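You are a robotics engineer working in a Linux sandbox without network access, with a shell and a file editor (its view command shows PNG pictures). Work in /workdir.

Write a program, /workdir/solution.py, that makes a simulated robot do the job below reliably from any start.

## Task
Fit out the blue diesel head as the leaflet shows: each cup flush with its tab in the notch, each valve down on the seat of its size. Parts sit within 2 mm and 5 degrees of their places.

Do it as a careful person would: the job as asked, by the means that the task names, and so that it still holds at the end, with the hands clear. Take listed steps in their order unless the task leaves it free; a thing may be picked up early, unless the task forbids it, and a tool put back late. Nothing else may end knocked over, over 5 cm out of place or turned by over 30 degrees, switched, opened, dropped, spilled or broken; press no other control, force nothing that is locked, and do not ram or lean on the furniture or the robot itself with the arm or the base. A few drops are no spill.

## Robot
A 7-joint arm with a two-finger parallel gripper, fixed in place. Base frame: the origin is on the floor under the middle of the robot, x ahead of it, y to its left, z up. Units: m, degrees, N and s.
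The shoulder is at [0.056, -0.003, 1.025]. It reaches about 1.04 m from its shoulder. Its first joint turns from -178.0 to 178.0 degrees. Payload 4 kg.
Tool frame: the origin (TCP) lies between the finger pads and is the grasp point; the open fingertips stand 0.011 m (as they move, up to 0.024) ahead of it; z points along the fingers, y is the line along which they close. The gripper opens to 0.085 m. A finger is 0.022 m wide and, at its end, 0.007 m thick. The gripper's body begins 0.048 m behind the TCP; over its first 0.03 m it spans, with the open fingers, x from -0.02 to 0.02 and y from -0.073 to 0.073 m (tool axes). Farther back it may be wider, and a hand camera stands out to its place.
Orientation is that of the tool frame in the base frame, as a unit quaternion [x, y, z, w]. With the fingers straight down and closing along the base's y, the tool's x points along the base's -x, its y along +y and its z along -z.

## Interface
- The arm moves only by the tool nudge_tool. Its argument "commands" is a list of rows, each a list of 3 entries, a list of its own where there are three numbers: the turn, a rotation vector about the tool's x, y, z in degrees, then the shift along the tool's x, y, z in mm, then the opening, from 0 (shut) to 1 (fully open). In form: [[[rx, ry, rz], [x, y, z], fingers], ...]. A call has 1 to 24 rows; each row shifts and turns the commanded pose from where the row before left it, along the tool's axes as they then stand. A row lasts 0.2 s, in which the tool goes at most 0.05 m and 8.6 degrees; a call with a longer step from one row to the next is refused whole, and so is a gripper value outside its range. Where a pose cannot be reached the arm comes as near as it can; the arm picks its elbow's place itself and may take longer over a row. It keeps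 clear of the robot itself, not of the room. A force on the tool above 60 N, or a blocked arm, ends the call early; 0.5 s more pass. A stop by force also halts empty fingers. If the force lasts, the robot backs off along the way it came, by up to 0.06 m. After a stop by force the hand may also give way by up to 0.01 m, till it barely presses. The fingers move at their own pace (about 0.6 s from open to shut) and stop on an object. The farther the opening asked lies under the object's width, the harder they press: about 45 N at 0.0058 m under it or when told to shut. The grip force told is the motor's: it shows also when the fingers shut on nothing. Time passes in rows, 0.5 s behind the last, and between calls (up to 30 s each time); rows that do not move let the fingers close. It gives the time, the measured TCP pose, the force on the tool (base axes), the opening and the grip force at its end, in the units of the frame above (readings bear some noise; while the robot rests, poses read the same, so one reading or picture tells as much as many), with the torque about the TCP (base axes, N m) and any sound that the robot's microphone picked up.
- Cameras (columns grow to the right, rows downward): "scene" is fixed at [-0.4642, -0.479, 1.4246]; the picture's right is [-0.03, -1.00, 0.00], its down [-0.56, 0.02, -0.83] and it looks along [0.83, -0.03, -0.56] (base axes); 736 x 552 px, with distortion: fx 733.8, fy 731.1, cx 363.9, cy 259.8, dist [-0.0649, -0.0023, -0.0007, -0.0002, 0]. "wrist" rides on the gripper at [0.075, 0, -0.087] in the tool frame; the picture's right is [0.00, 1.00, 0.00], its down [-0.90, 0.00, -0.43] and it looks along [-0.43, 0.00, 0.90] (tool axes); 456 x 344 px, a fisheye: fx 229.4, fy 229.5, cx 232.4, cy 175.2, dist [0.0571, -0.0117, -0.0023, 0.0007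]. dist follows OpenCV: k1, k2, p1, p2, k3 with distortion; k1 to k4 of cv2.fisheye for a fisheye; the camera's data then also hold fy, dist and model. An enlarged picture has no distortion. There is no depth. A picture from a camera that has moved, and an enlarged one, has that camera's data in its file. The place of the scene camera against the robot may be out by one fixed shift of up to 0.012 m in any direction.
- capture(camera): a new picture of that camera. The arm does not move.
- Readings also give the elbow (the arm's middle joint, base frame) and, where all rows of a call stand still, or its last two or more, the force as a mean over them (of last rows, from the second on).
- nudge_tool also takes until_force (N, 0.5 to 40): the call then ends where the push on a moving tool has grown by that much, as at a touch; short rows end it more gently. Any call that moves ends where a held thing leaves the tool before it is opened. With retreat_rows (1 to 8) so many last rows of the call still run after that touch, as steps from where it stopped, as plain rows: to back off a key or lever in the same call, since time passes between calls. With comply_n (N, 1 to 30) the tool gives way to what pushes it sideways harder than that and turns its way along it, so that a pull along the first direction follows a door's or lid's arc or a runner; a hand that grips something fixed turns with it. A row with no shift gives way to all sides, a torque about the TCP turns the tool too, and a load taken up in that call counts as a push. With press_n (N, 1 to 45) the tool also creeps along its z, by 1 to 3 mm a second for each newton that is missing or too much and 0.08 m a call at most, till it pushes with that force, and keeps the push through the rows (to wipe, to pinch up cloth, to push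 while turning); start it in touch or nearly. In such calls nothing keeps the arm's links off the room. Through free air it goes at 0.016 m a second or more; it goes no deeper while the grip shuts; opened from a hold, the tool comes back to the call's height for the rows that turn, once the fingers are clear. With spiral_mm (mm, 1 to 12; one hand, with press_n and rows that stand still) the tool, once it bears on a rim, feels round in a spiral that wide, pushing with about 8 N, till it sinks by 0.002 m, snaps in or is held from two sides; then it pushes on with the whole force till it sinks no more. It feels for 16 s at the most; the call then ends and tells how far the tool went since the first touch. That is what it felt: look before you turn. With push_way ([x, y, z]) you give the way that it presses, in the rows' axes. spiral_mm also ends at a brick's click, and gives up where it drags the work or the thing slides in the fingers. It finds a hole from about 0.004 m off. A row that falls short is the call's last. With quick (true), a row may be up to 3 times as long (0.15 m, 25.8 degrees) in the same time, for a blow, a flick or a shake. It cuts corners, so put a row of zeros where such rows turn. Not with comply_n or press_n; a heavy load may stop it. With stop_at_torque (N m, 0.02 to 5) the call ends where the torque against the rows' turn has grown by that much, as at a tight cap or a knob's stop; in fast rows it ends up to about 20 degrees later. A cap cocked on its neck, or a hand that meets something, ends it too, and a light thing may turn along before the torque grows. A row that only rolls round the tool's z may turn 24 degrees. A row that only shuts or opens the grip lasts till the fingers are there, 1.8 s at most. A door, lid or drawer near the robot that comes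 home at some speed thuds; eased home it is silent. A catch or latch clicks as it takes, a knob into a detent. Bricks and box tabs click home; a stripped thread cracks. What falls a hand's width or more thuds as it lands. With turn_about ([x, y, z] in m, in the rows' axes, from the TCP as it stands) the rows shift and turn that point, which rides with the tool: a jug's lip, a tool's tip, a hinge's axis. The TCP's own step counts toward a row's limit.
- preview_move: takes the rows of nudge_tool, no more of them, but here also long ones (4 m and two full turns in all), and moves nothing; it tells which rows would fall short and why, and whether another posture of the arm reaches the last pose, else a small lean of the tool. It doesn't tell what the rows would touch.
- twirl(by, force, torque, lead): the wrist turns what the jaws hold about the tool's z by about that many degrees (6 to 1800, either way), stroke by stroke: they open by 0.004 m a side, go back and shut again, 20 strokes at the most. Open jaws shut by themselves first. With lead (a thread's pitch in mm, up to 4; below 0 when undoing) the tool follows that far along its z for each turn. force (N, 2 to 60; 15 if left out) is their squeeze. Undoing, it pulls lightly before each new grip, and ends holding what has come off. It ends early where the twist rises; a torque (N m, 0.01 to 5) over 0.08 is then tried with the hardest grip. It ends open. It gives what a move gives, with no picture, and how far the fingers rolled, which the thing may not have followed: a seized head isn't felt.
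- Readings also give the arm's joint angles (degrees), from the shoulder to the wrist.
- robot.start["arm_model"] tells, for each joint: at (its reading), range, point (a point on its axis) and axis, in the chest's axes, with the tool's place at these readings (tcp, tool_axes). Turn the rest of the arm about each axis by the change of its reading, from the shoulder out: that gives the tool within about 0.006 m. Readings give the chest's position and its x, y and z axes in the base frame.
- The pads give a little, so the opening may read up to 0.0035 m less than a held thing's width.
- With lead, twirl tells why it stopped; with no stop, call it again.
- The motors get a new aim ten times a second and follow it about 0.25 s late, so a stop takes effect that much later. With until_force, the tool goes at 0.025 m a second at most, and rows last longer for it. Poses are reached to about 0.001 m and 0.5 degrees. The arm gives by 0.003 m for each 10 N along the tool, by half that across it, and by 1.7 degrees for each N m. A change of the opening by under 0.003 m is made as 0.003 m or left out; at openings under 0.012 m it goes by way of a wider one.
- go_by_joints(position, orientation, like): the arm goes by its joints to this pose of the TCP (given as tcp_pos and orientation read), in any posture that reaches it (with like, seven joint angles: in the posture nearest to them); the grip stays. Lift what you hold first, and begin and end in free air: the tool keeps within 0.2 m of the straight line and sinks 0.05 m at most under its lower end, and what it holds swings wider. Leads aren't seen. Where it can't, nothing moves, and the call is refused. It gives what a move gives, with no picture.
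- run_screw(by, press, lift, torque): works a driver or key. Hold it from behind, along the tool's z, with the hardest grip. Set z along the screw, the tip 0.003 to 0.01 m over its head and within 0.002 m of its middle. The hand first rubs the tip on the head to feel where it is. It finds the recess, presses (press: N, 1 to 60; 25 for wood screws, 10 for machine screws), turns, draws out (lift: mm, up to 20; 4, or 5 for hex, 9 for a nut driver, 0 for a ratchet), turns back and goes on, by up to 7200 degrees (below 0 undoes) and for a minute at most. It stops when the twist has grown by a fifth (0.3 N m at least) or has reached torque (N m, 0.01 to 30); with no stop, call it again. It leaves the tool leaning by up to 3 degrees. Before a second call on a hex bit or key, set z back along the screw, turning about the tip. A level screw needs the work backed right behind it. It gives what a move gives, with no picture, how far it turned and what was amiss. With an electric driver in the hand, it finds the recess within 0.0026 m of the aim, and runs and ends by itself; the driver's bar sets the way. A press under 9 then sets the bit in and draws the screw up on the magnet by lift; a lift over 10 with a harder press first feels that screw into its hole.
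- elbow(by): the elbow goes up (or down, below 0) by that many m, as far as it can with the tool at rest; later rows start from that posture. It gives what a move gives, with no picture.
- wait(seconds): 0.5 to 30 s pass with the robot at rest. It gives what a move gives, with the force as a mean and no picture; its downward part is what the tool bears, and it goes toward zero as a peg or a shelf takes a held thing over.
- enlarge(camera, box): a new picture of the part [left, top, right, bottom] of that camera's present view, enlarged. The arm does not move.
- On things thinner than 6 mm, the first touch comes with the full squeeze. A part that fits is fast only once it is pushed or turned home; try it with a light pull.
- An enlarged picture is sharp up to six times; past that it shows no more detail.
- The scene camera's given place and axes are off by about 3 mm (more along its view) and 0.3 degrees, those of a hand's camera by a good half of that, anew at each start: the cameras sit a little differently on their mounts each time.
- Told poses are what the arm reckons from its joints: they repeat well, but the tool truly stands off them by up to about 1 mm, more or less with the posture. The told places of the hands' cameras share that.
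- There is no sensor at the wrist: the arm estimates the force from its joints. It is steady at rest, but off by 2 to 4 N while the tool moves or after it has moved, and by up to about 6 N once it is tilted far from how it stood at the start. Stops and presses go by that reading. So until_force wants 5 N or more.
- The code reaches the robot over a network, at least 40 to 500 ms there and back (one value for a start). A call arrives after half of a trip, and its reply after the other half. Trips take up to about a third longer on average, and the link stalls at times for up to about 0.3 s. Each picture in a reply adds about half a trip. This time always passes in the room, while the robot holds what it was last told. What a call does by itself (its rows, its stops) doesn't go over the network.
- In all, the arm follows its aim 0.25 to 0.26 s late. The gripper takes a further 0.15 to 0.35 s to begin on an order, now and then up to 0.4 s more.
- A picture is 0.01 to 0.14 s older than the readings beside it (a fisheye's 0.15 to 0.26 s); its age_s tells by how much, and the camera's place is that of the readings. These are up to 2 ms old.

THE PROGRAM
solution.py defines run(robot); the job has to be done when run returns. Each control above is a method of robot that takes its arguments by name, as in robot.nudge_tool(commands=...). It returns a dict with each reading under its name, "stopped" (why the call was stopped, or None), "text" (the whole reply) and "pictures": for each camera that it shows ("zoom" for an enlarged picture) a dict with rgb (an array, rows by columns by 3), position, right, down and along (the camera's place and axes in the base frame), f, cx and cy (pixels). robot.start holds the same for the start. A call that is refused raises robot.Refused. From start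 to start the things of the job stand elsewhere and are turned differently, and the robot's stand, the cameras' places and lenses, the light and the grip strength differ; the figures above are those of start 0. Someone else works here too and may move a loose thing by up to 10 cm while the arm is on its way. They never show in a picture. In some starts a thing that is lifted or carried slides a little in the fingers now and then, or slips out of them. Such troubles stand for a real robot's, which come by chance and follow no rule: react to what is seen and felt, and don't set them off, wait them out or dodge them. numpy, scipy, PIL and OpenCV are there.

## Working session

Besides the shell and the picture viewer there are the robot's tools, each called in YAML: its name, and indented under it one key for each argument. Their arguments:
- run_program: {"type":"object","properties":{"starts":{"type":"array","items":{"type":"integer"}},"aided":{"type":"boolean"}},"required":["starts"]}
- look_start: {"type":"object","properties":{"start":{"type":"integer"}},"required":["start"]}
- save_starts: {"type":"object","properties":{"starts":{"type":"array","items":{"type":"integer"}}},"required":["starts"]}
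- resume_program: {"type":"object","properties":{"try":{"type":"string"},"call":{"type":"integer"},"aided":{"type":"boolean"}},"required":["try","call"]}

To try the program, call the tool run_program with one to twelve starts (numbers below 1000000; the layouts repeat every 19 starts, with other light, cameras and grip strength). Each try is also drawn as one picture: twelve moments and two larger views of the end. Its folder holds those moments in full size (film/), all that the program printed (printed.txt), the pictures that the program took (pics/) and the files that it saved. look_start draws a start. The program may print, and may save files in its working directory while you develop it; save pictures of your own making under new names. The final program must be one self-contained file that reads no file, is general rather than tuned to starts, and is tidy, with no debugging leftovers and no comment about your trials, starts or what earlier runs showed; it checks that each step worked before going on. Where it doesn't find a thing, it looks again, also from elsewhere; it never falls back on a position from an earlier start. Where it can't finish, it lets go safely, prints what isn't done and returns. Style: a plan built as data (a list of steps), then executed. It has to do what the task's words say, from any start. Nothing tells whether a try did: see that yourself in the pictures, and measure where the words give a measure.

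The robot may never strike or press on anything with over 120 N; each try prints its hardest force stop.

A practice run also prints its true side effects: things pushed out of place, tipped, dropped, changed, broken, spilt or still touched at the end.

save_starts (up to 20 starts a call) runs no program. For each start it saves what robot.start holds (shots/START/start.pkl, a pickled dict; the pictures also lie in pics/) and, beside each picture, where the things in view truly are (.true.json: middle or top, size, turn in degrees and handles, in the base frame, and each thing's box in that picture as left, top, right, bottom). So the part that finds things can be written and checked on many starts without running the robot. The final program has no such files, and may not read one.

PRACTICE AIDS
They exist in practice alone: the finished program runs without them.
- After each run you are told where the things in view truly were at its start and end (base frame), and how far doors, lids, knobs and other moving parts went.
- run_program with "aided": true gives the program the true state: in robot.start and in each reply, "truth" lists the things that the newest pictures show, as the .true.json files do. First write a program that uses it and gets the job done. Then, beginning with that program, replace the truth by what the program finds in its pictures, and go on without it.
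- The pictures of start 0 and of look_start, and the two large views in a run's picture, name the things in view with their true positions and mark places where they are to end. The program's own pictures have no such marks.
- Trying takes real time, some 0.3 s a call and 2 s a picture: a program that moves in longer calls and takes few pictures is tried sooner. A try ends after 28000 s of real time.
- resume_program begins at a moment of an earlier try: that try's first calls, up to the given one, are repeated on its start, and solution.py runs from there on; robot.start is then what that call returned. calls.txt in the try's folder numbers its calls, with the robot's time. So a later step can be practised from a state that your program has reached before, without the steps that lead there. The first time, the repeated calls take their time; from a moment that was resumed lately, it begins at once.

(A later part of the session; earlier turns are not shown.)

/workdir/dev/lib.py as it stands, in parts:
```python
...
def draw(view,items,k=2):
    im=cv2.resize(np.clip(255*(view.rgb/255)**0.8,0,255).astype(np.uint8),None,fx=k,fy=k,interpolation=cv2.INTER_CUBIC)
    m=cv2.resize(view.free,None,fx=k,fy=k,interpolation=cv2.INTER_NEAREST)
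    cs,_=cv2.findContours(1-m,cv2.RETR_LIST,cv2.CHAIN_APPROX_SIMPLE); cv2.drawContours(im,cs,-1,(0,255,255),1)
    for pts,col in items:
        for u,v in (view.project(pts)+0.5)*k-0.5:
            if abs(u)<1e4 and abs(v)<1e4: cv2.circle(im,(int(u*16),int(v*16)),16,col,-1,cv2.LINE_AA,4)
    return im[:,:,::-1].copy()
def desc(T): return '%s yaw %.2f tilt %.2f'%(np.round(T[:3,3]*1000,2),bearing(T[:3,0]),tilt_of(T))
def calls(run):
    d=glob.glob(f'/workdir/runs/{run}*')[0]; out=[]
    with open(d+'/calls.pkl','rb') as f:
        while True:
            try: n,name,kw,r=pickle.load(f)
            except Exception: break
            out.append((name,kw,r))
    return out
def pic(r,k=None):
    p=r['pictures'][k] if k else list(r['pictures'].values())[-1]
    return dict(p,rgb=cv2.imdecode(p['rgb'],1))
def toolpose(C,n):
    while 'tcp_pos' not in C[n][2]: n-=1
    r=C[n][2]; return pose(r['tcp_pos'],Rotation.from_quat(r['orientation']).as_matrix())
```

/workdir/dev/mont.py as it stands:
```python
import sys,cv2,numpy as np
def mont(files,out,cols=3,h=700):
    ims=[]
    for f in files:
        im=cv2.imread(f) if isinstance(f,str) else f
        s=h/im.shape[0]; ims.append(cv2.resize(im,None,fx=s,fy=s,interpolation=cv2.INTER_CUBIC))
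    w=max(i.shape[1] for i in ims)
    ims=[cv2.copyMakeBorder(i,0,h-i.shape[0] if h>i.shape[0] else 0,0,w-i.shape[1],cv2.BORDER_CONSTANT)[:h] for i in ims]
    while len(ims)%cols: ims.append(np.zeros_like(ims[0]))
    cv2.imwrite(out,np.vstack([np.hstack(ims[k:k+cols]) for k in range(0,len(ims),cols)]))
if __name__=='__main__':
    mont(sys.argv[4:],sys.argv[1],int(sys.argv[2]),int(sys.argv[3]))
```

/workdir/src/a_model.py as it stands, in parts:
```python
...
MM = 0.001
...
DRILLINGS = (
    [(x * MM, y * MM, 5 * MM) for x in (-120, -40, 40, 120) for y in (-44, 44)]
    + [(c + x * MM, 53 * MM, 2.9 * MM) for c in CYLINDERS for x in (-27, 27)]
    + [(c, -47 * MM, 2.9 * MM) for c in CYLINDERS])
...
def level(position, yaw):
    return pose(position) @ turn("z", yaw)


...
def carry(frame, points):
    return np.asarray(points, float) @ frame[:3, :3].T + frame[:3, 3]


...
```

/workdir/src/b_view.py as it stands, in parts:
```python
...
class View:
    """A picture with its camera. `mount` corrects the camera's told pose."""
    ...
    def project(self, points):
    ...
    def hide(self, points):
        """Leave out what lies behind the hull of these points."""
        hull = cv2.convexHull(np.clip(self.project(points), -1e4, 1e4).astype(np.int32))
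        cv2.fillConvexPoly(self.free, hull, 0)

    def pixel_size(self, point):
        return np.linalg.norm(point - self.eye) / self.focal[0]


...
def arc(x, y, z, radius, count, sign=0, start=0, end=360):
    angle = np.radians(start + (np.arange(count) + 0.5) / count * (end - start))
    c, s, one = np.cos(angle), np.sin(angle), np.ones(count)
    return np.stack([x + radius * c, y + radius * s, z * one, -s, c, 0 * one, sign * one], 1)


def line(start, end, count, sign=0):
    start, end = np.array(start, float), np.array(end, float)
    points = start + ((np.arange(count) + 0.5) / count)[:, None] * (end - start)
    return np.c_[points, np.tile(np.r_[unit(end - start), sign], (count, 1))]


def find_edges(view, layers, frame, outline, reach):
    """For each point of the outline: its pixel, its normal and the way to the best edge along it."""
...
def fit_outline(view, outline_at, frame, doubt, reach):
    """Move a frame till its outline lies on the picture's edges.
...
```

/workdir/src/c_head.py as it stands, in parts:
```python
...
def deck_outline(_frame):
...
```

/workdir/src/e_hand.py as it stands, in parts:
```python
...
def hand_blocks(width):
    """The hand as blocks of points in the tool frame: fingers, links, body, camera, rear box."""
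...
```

View /workdir/pics/b.jpg

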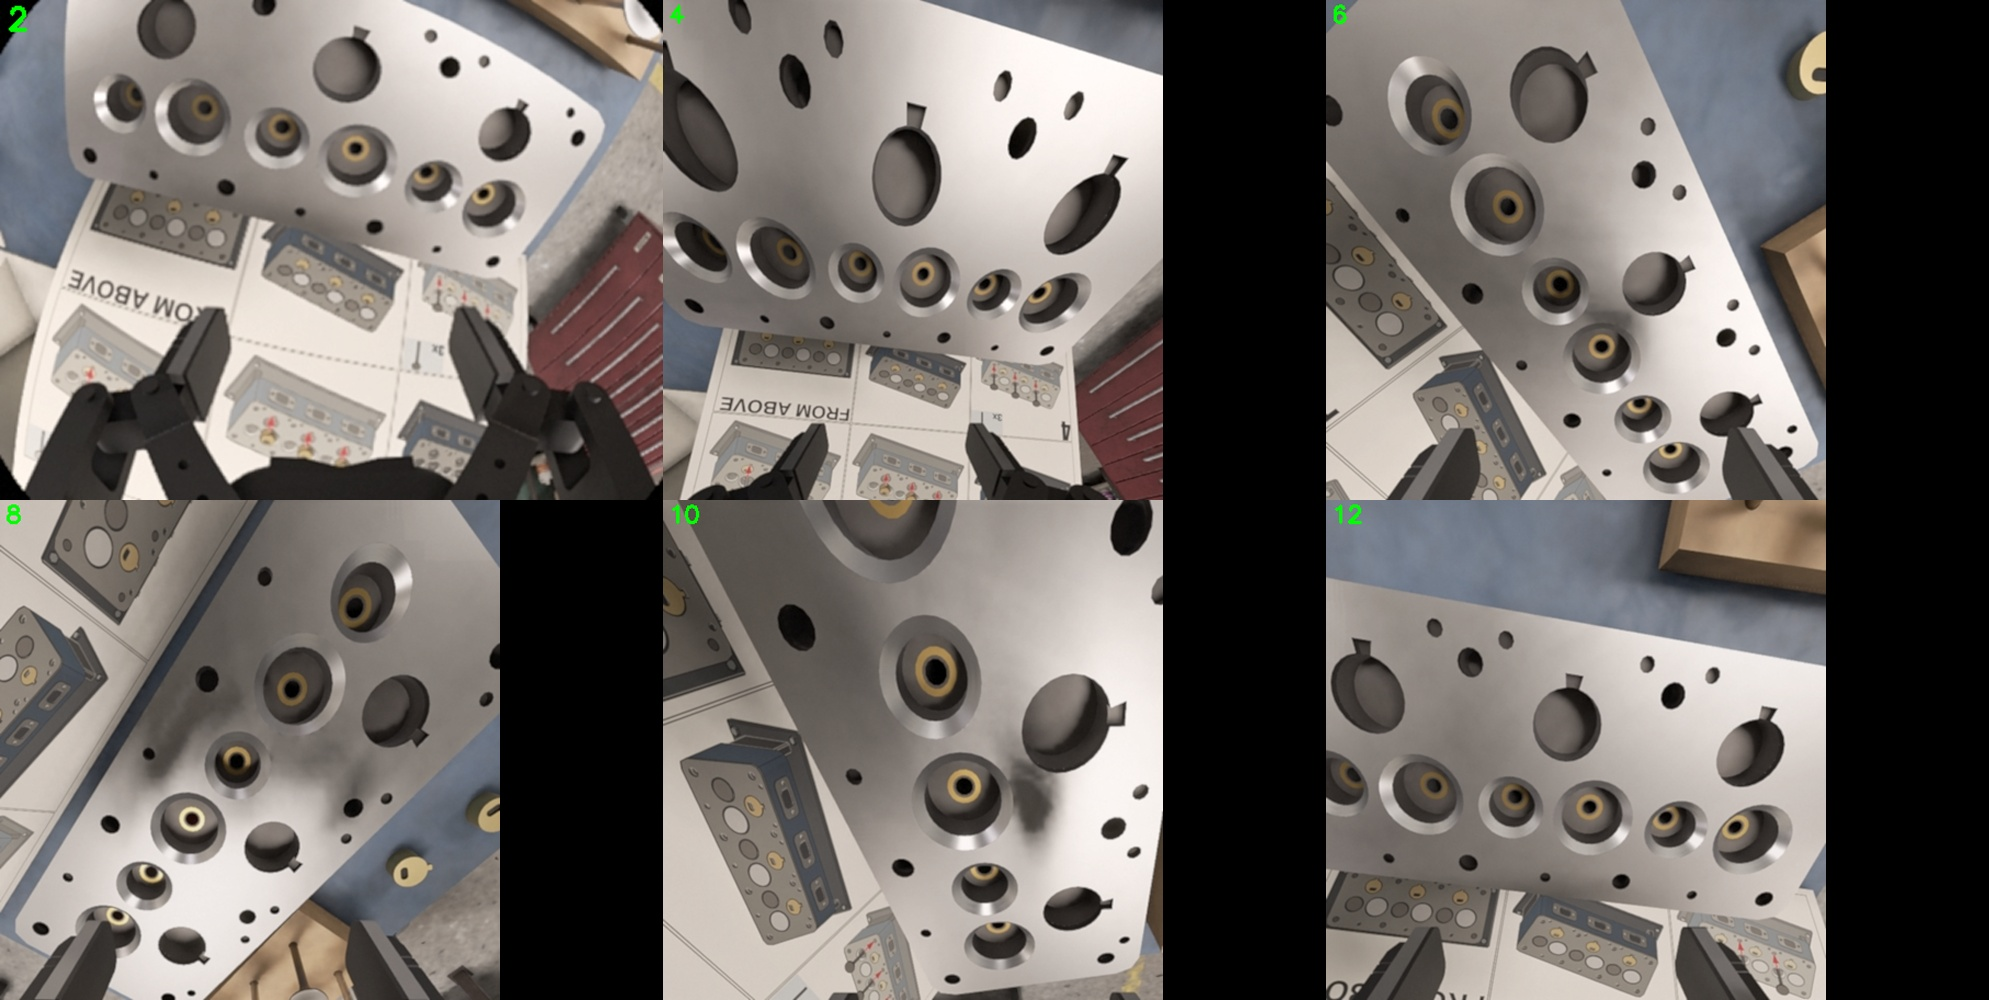

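View /workdir/pics/a.jpg

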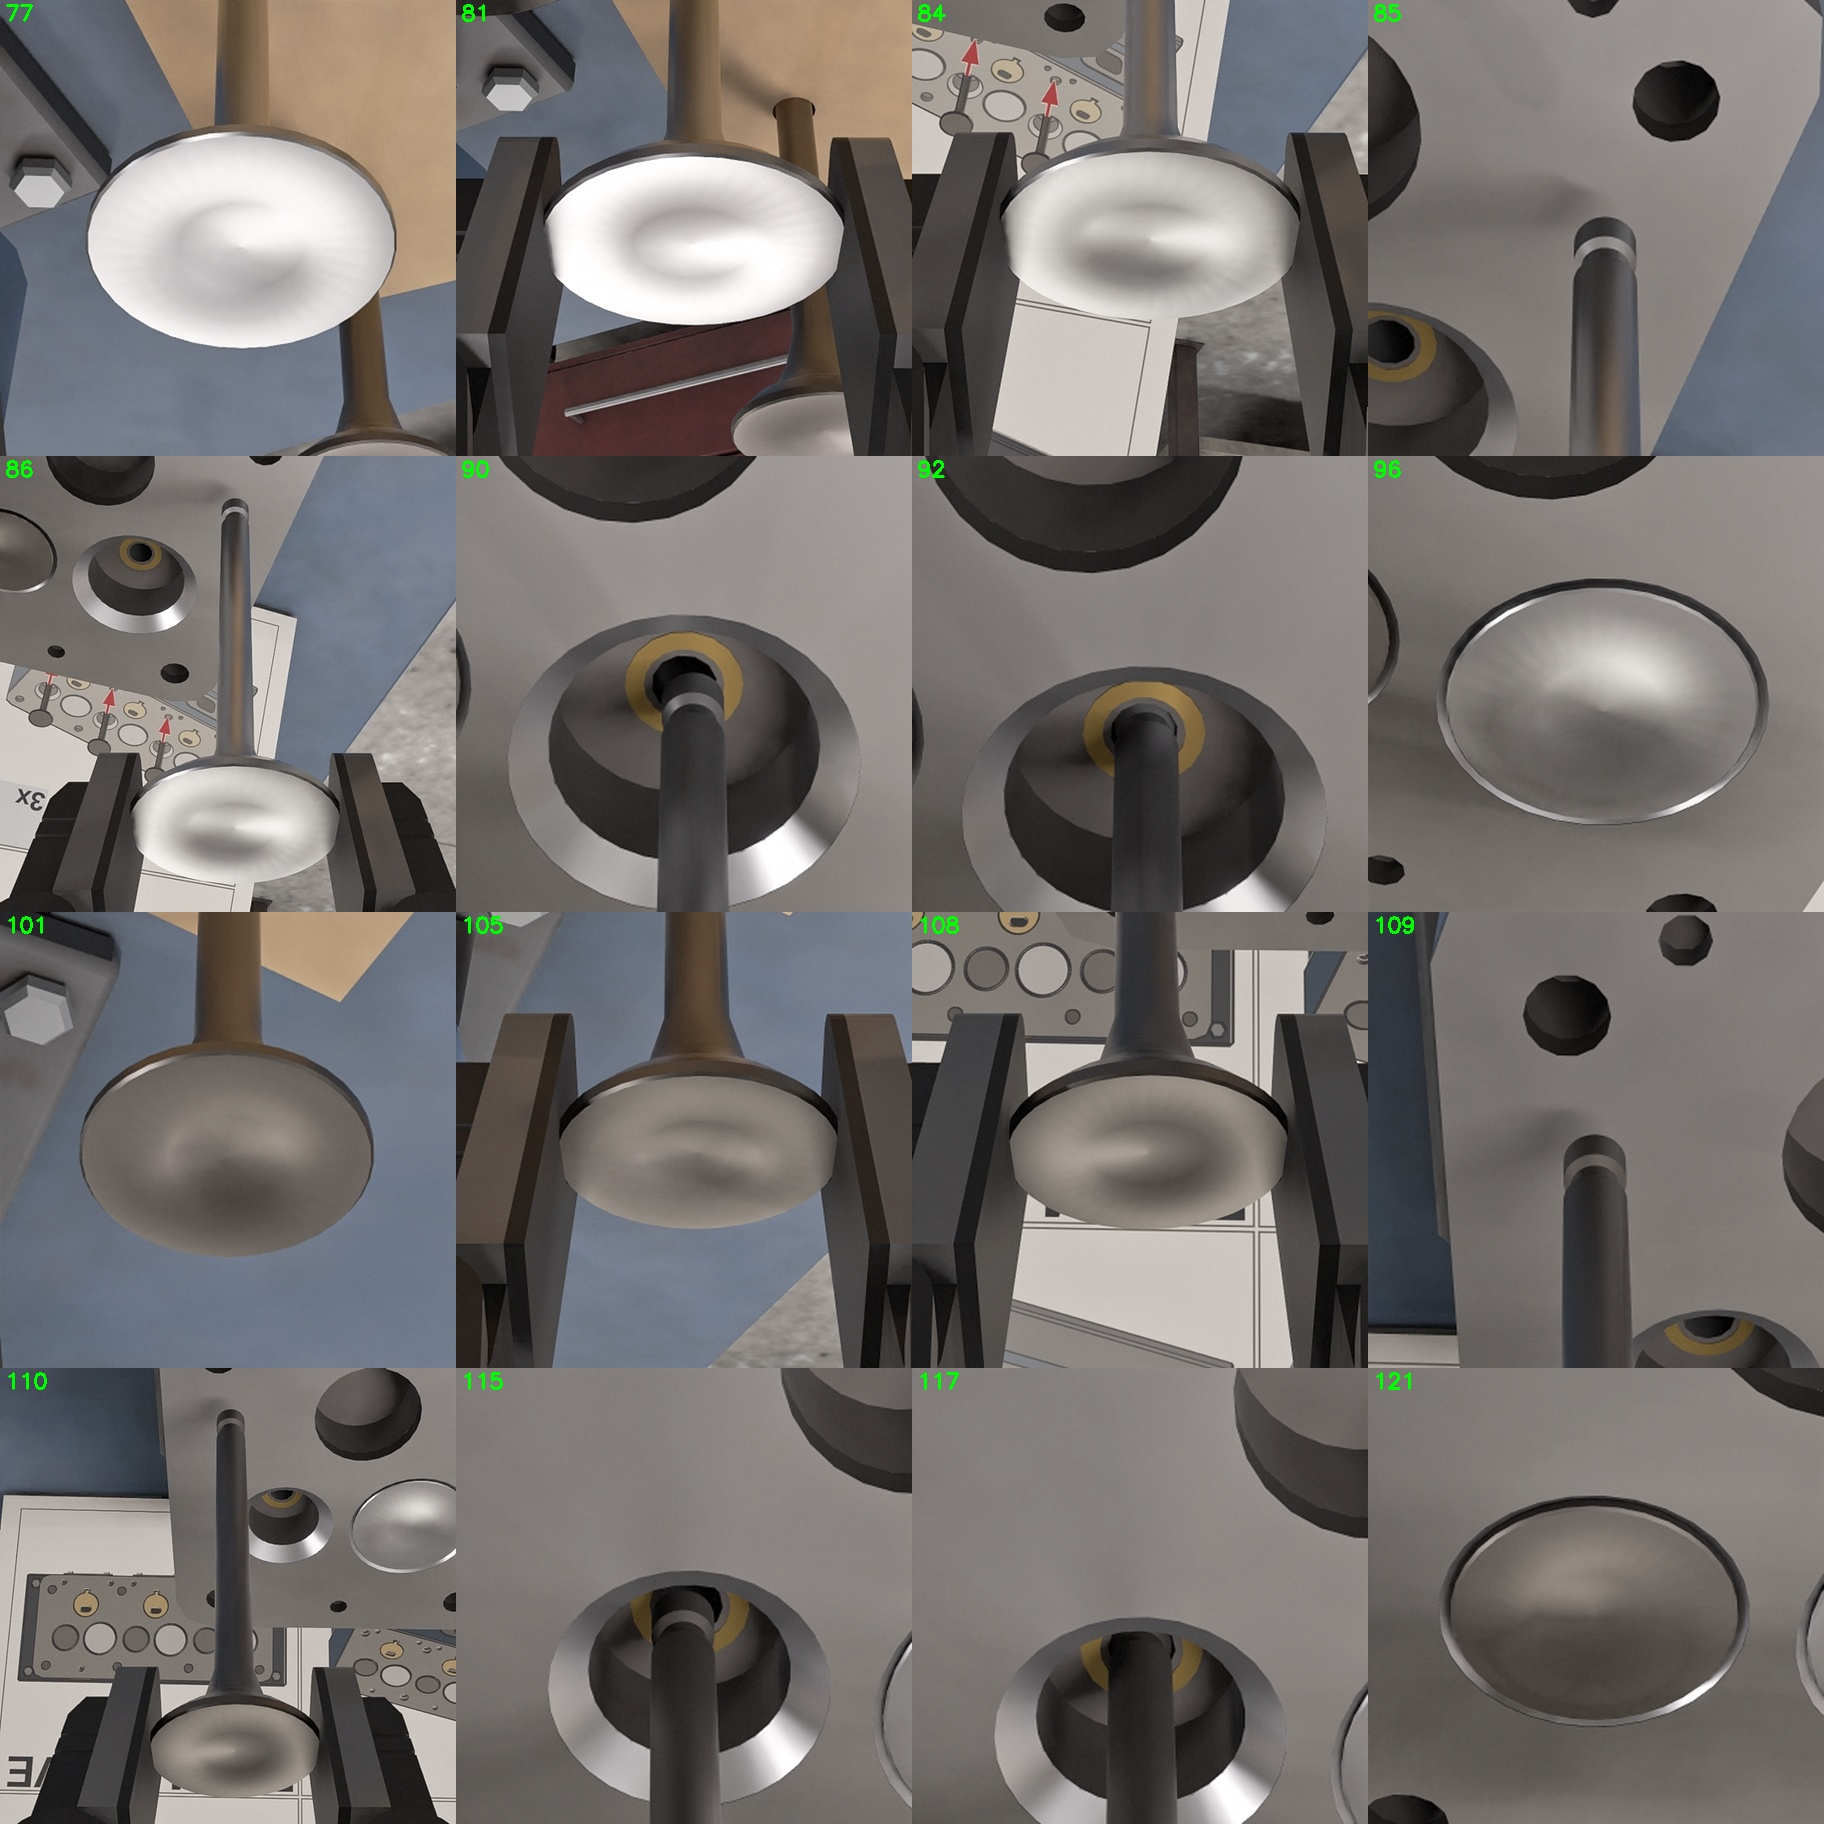

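```bash
cd /workdir/dev; cat > t21.py <<'E'
from lib import *
C=calls('009_start3')
head=level(np.array([326.18,-622.68,855.82])*MM,45.26)
ims=[]
for n in (4,6,8,12):
    T=toolpose(C,n); v=View(pic(C[n][2]))
    for block in hand_blocks(0.085)[:5]: v.hide(carry(T,block))
    fr,share=fit_outline(v,deck_outline,head,(4,4,4,1,1,1),6*MM)
    print(desc(fr),share)
    ims.append(draw(v,[(carry(fr,deck_outline(0)[:,:3]),(255,0,0))],2))
mont(ims,'/workdir/pics/a.jpg',2,912)
E
python3 t21.py
```

```text
[ 326.9  -623.25  855.63] yaw 45.06 tilt 0.25 0.5551724137931034
[ 326.32 -621.4   855.55] yaw 45.10 tilt 0.96 0.5977859778597786
[ 323.87 -620.28  855.25] yaw 45.17 tilt 0.11 0.5201342281879194
[ 326.63 -623.76  855.7 ] yaw 44.93 tilt 0.42 0.6015325670498084
```

View /workdir/pics/a.jpg

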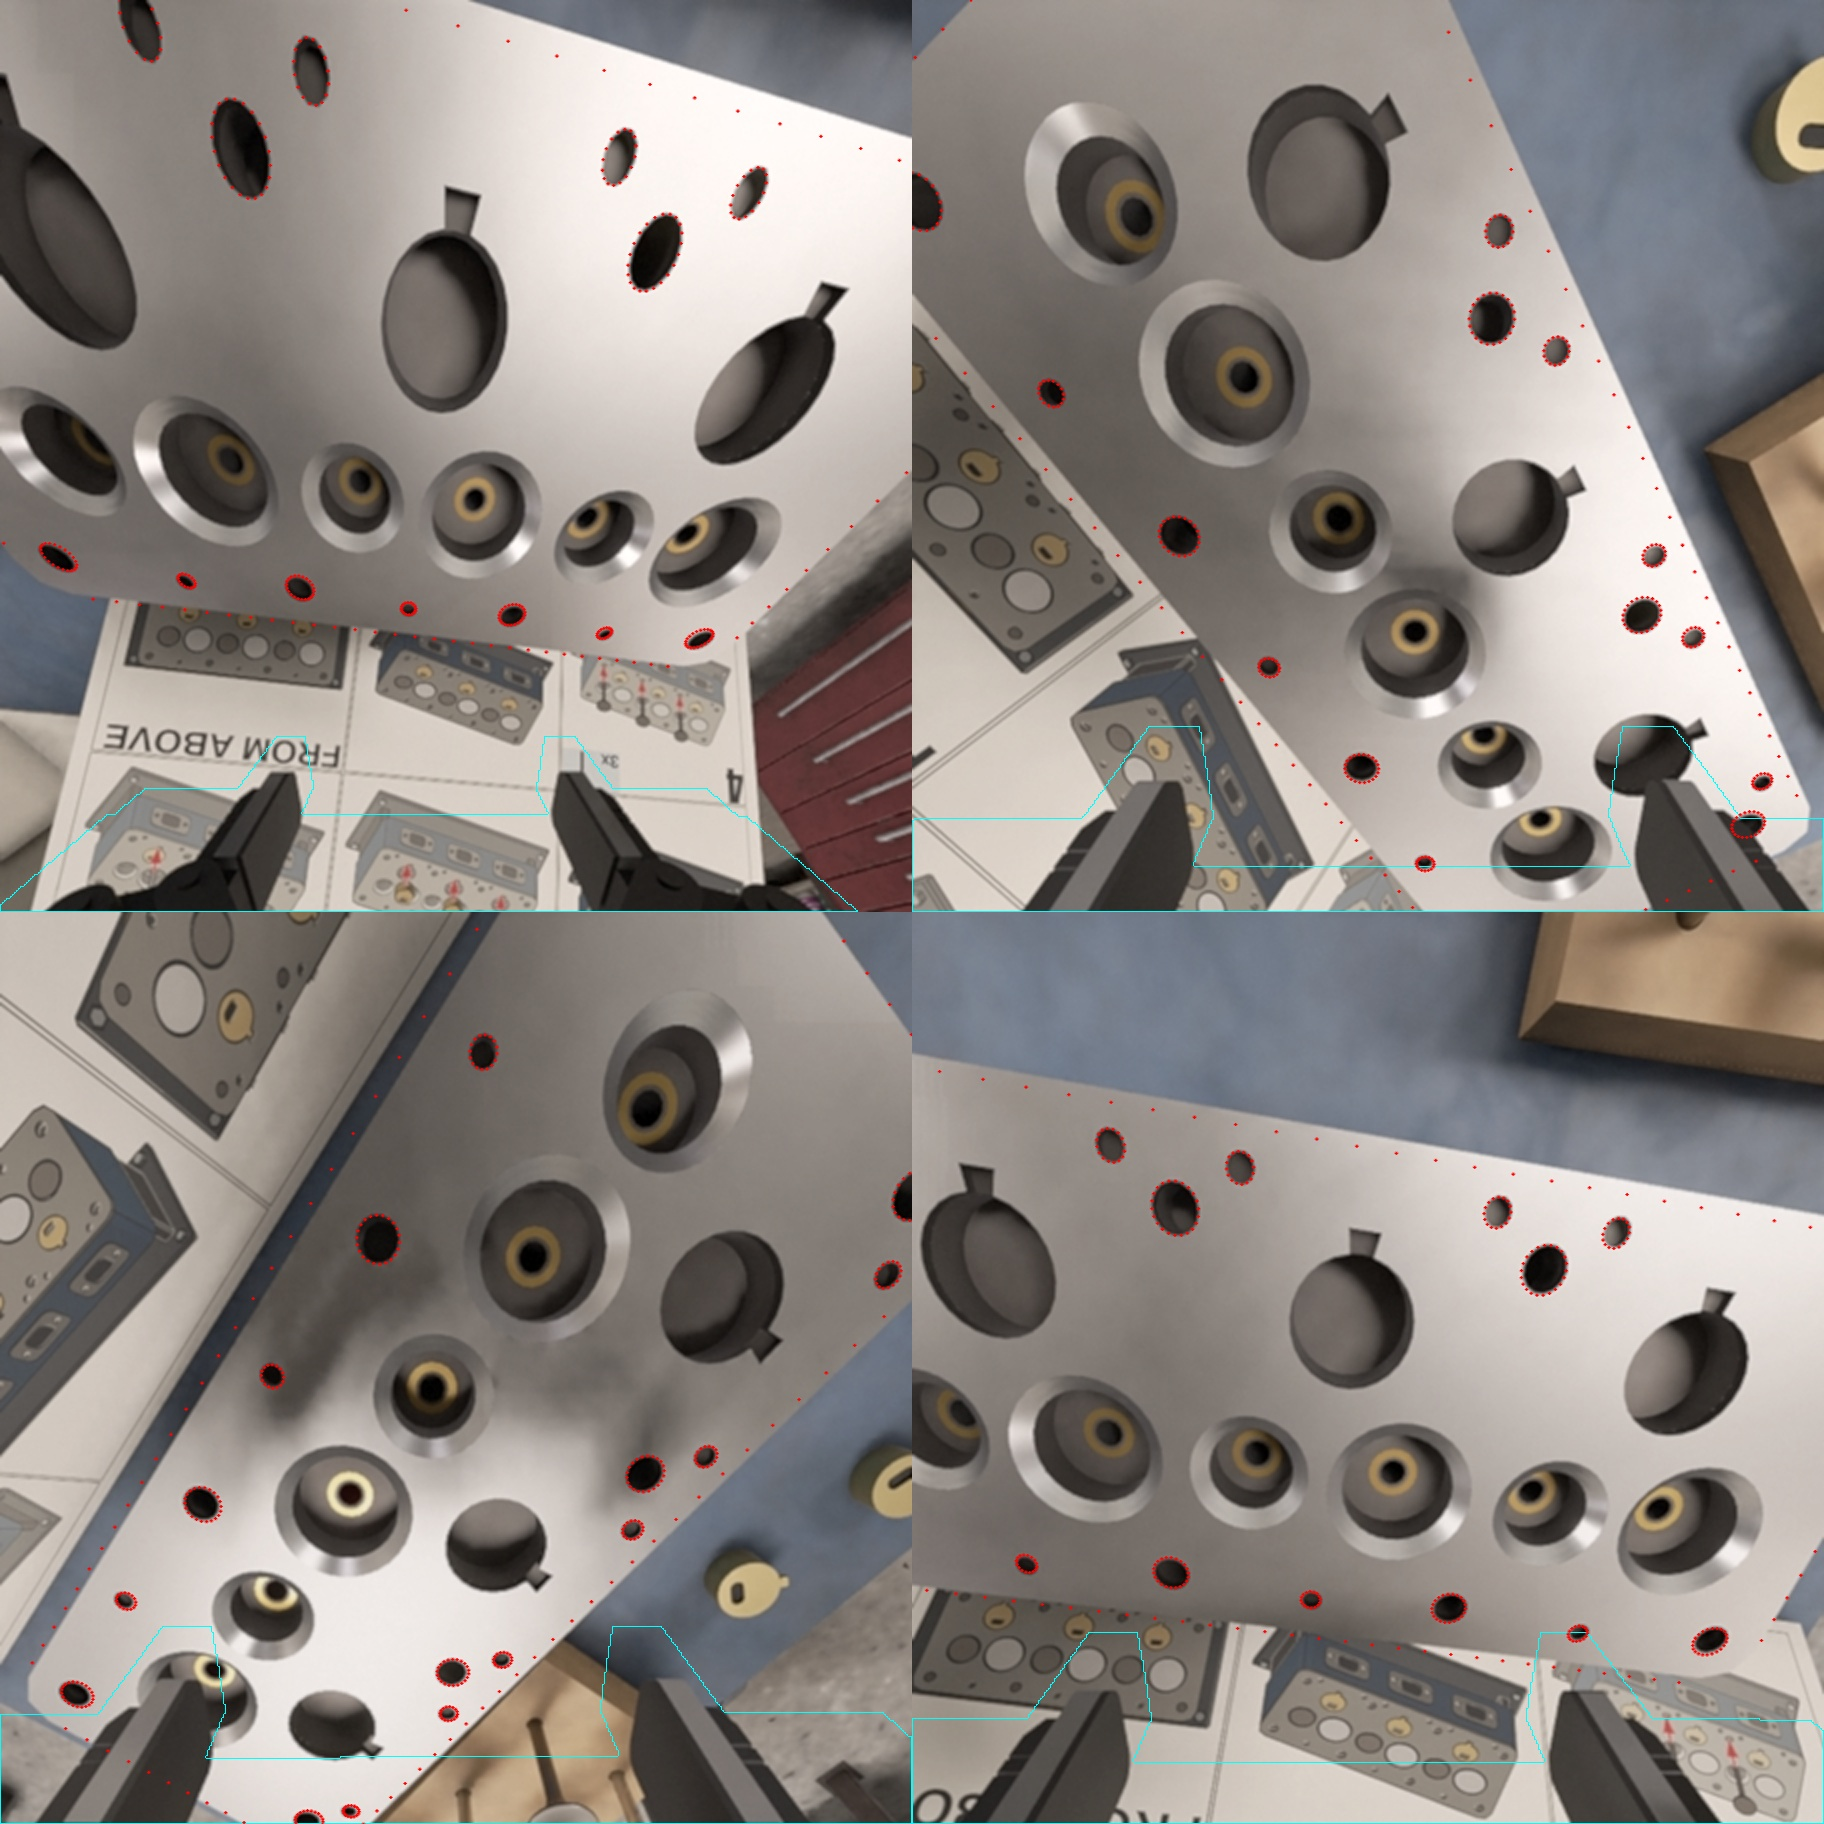

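```bash
cd /workdir/dev; cat > t22.py <<'E'
from lib import *
def holes(_):
    return np.vstack([arc(x,y,0,r-0.12*MM,12+int(r/MM)*2,1) for x,y,r in DRILLINGS])
for run in ('009_start3','009_start1','008_start2','008_start0'):
  C=calls(run)
  head=level(np.array([326.18,-622.0,855.82])*MM,45.)
  for n in (4,6,8,10,12):
    T=toolpose(C,n); v=View(pic(C[n][2]))
    for block in hand_blocks(0.085)[:5]: v.hide(carry(T,block))
    fr,share=fit_outline(v,holes,head,(4,4,4,1,1,1),6*MM)
    s=''
    for g in (0.5,1,2.2):
        L=cv2.GaussianBlur(np.dstack([((v.rgb.mean(2)+4)/128)**g*20,0*v.rgb[...,0]]).astype(np.float32),(0,0),0.7)
        p,nr,off,st,seen=find_edges(v,L,fr,holes(0),3)
        s+=' g%.1f: %.2f/%.2f'%(g,np.median(off[seen]),1.48*np.median(abs(off[seen]-np.median(off[seen]))))
    e=''
    L=cv2.GaussianBlur(v.rgb/8,(0,0),0.7)
    for a,b,dv in (((-.12,.062,0),(.12,.062,0),(0,1,0)),((-.12,-.06,0),(.12,-.06,0),(0,-1,0)),((.135,-.045,0),(.135,.045,0),(1,0,0)),((-.135,-.045,0),(-.135,.045,0),(-1,0,0))):
        o=line(a,b,40); p,nr,off,st,seen=find_edges(v,L,fr,o,8)
        k=np.sum((v.project(carry(fr,o[:,:3]+MM*np.array(dv)))-p)*nr,1)
        e+=' %6.2f'%(np.median((off/k)[seen]) if seen.sum()>8 else np.nan)
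    print(run,n,desc(fr),'%.2f'%share,s,e,'px %.2f'%(v.pixel_size(fr[:3,3])/MM))
E
python3 t22.py
```

```text
009_start3 4 [ 326.92 -623.22  855.64] yaw 45.08 tilt 0.26 0.67  g0.5: -0.46/0.64 g1.0: -0.22/0.56 g2.2: 0.09/0.57    0.08  -1.22   1.18    nan px 0.68
009_start3 6 [ 326.32 -621.44  855.52] yaw 45.07 tilt 1.01 0.73  g0.5: -0.53/0.51 g1.0: -0.34/0.49 g2.2: 0.01/0.51    0.22  -0.84    nan    nan px 0.51
009_start3 8 [ 324.04 -620.24  855.27] yaw 45.15 tilt 0.65 0.68  g0.5: -0.61/0.54 g1.0: -0.38/0.50 g2.2: -0.02/0.55    0.25  -1.34    nan  -0.53 px 0.54
009_start3 10 [ 326.02 -621.31  856.15] yaw 45.22 tilt 0.78 0.65  g0.5: -0.52/0.71 g1.0: -0.29/0.68 g2.2: 0.08/0.72   -0.26  -1.60   0.05    nan px 0.42
009_start3 12 [ 326.7  -623.69  855.55] yaw 44.96 tilt 0.09 0.73  g0.5: -0.43/0.47 g1.0: -0.28/0.50 g2.2: 0.06/0.51    0.20  -1.39   0.84    nan px 0.52
009_start1 4 [ 325.36 -621.56  857.51] yaw 44.89 tilt 0.22 0.99  g0.5: -0.23/0.29 g1.0: -0.12/0.24 g2.2: 0.01/0.21    0.05  -1.97   0.16    nan px 0.67
009_start1 6 [ 326.59 -622.33  857.81] yaw 44.83 tilt 0.20 1.00  g0.5: -0.18/0.22 g1.0: -0.10/0.18 g2.2: 0.04/0.14    0.11  -1.96    nan    nan px 0.51
009_start1 8 [ 327.45 -621.98  857.77] yaw 44.86 tilt 0.33 0.98  g0.5: -0.21/0.18 g1.0: -0.10/0.15 g2.2: 0.02/0.15    0.08  -1.88    nan    nan px 0.54
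009_start1 10 [ 326.12 -622.7   857.97] yaw 44.91 tilt 0.13 1.00  g0.5: -0.25/0.24 g1.0: -0.12/0.17 g2.2: 0.01/0.12   -0.01  -1.96  -0.09    nan px 0.42
009_start1 12 [ 325.74 -621.81  857.78] yaw 44.85 tilt 0.16 1.00  g0.5: -0.15/0.17 g1.0: -0.08/0.15 g2.2: 0.03/0.14    0.06  -1.94   0.38    nan px 0.51
008_start2 4 [ 325.58 -623.38  858.56] yaw 44.83 tilt 0.28 1.00  g0.5: -0.15/0.22 g1.0: -0.09/0.19 g2.2: -0.00/0.17    0.03  -2.00   0.16    nan px 0.68
008_start2 6 [ 326.93 -621.96  856.82] yaw 44.82 tilt 0.16 1.00  g0.5: -0.11/0.12 g1.0: -0.07/0.10 g2.2: -0.00/0.10    0.06  -1.88    nan    nan px 0.51
008_start2 8 [ 324.77 -619.61  857.37] yaw 44.83 tilt 0.16 0.99  g0.5: -0.14/0.15 g1.0: -0.09/0.12 g2.2: -0.02/0.12    0.00  -1.90    nan  -0.05 px 0.54
008_start2 10 [ 326.27 -621.09  857.83] yaw 44.84 tilt 0.14 1.00  g0.5: -0.17/0.17 g1.0: -0.10/0.15 g2.2: -0.02/0.13    0.04  -1.95   0.02    nan px 0.42
008_start2 12 [ 325.92 -623.8   857.11] yaw 44.89 tilt 0.17 1.00  g0.5: -0.09/0.16 g1.0: -0.06/0.13 g2.2: 0.02/0.13    0.02  -1.93   0.07    nan px 0.51
008_start0 4 [ 326.14 -620.6   853.32] yaw 45.16 tilt 0.31 1.00  g0.5: -0.23/0.25 g1.0: -0.13/0.22 g2.2: -0.01/0.20    0.04  -1.87   0.17    nan px 0.68
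008_start0 6 [ 323.67 -621.09  854.42] yaw 45.11 tilt 0.20 1.00  g0.5: -0.17/0.19 g1.0: -0.09/0.14 g2.2: 0.02/0.12    0.10  -1.95    nan    nan px 0.51
008_start0 8 [ 323.16 -623.9   854.31] yaw 45.10 tilt 0.12 1.00  g0.5: -0.24/0.19 g1.0: -0.11/0.16 g2.2: 0.01/0.12    0.11  -1.88    nan    nan px 0.53
008_start0 10 [ 324.18 -621.73  854.09] yaw 45.20 tilt 0.10 1.00  g0.5: -0.23/0.22 g1.0: -0.12/0.17 g2.2: 0.00/0.13     nan  -1.93   0.00    nan px 0.41
008_start0 12 [ 325.81 -620.07  854.09] yaw 45.17 tilt 0.23 1.00  g0.5: -0.14/0.19 g1.0: -0.07/0.17 g2.2: 0.02/0.12    0.06  -1.89   0.26    nan px 0.51
```

```bash
cd /workdir/dev; cat > t23.py <<'E'
from lib import *
C=calls('009_start1')
ims=[]
for n,(x0,y0,w) in ((77,(180,105,120)),(84,(180,110,120)),(101,(170,110,120)),(108,(170,125,120)),(85,(180,190,120)),(109,(170,195,120)),(96,(180,100,120)),(121,(170,105,120))):
    p=pic(C[n][2]); im=p['rgb'][y0:y0+w,x0:x0+w,::-1]
    im=cv2.resize(im,None,fx=4,fy=4,interpolation=cv2.INTER_CUBIC); cv2.putText(im,'%d f%.0f'%(n,p['f']),(5,20),0,0.7,(0,255,0),2); ims.append(im)
mont(ims,'/workdir/pics/a.jpg',4,480)
E
python3 t23.py
```

```text
(no output)
```

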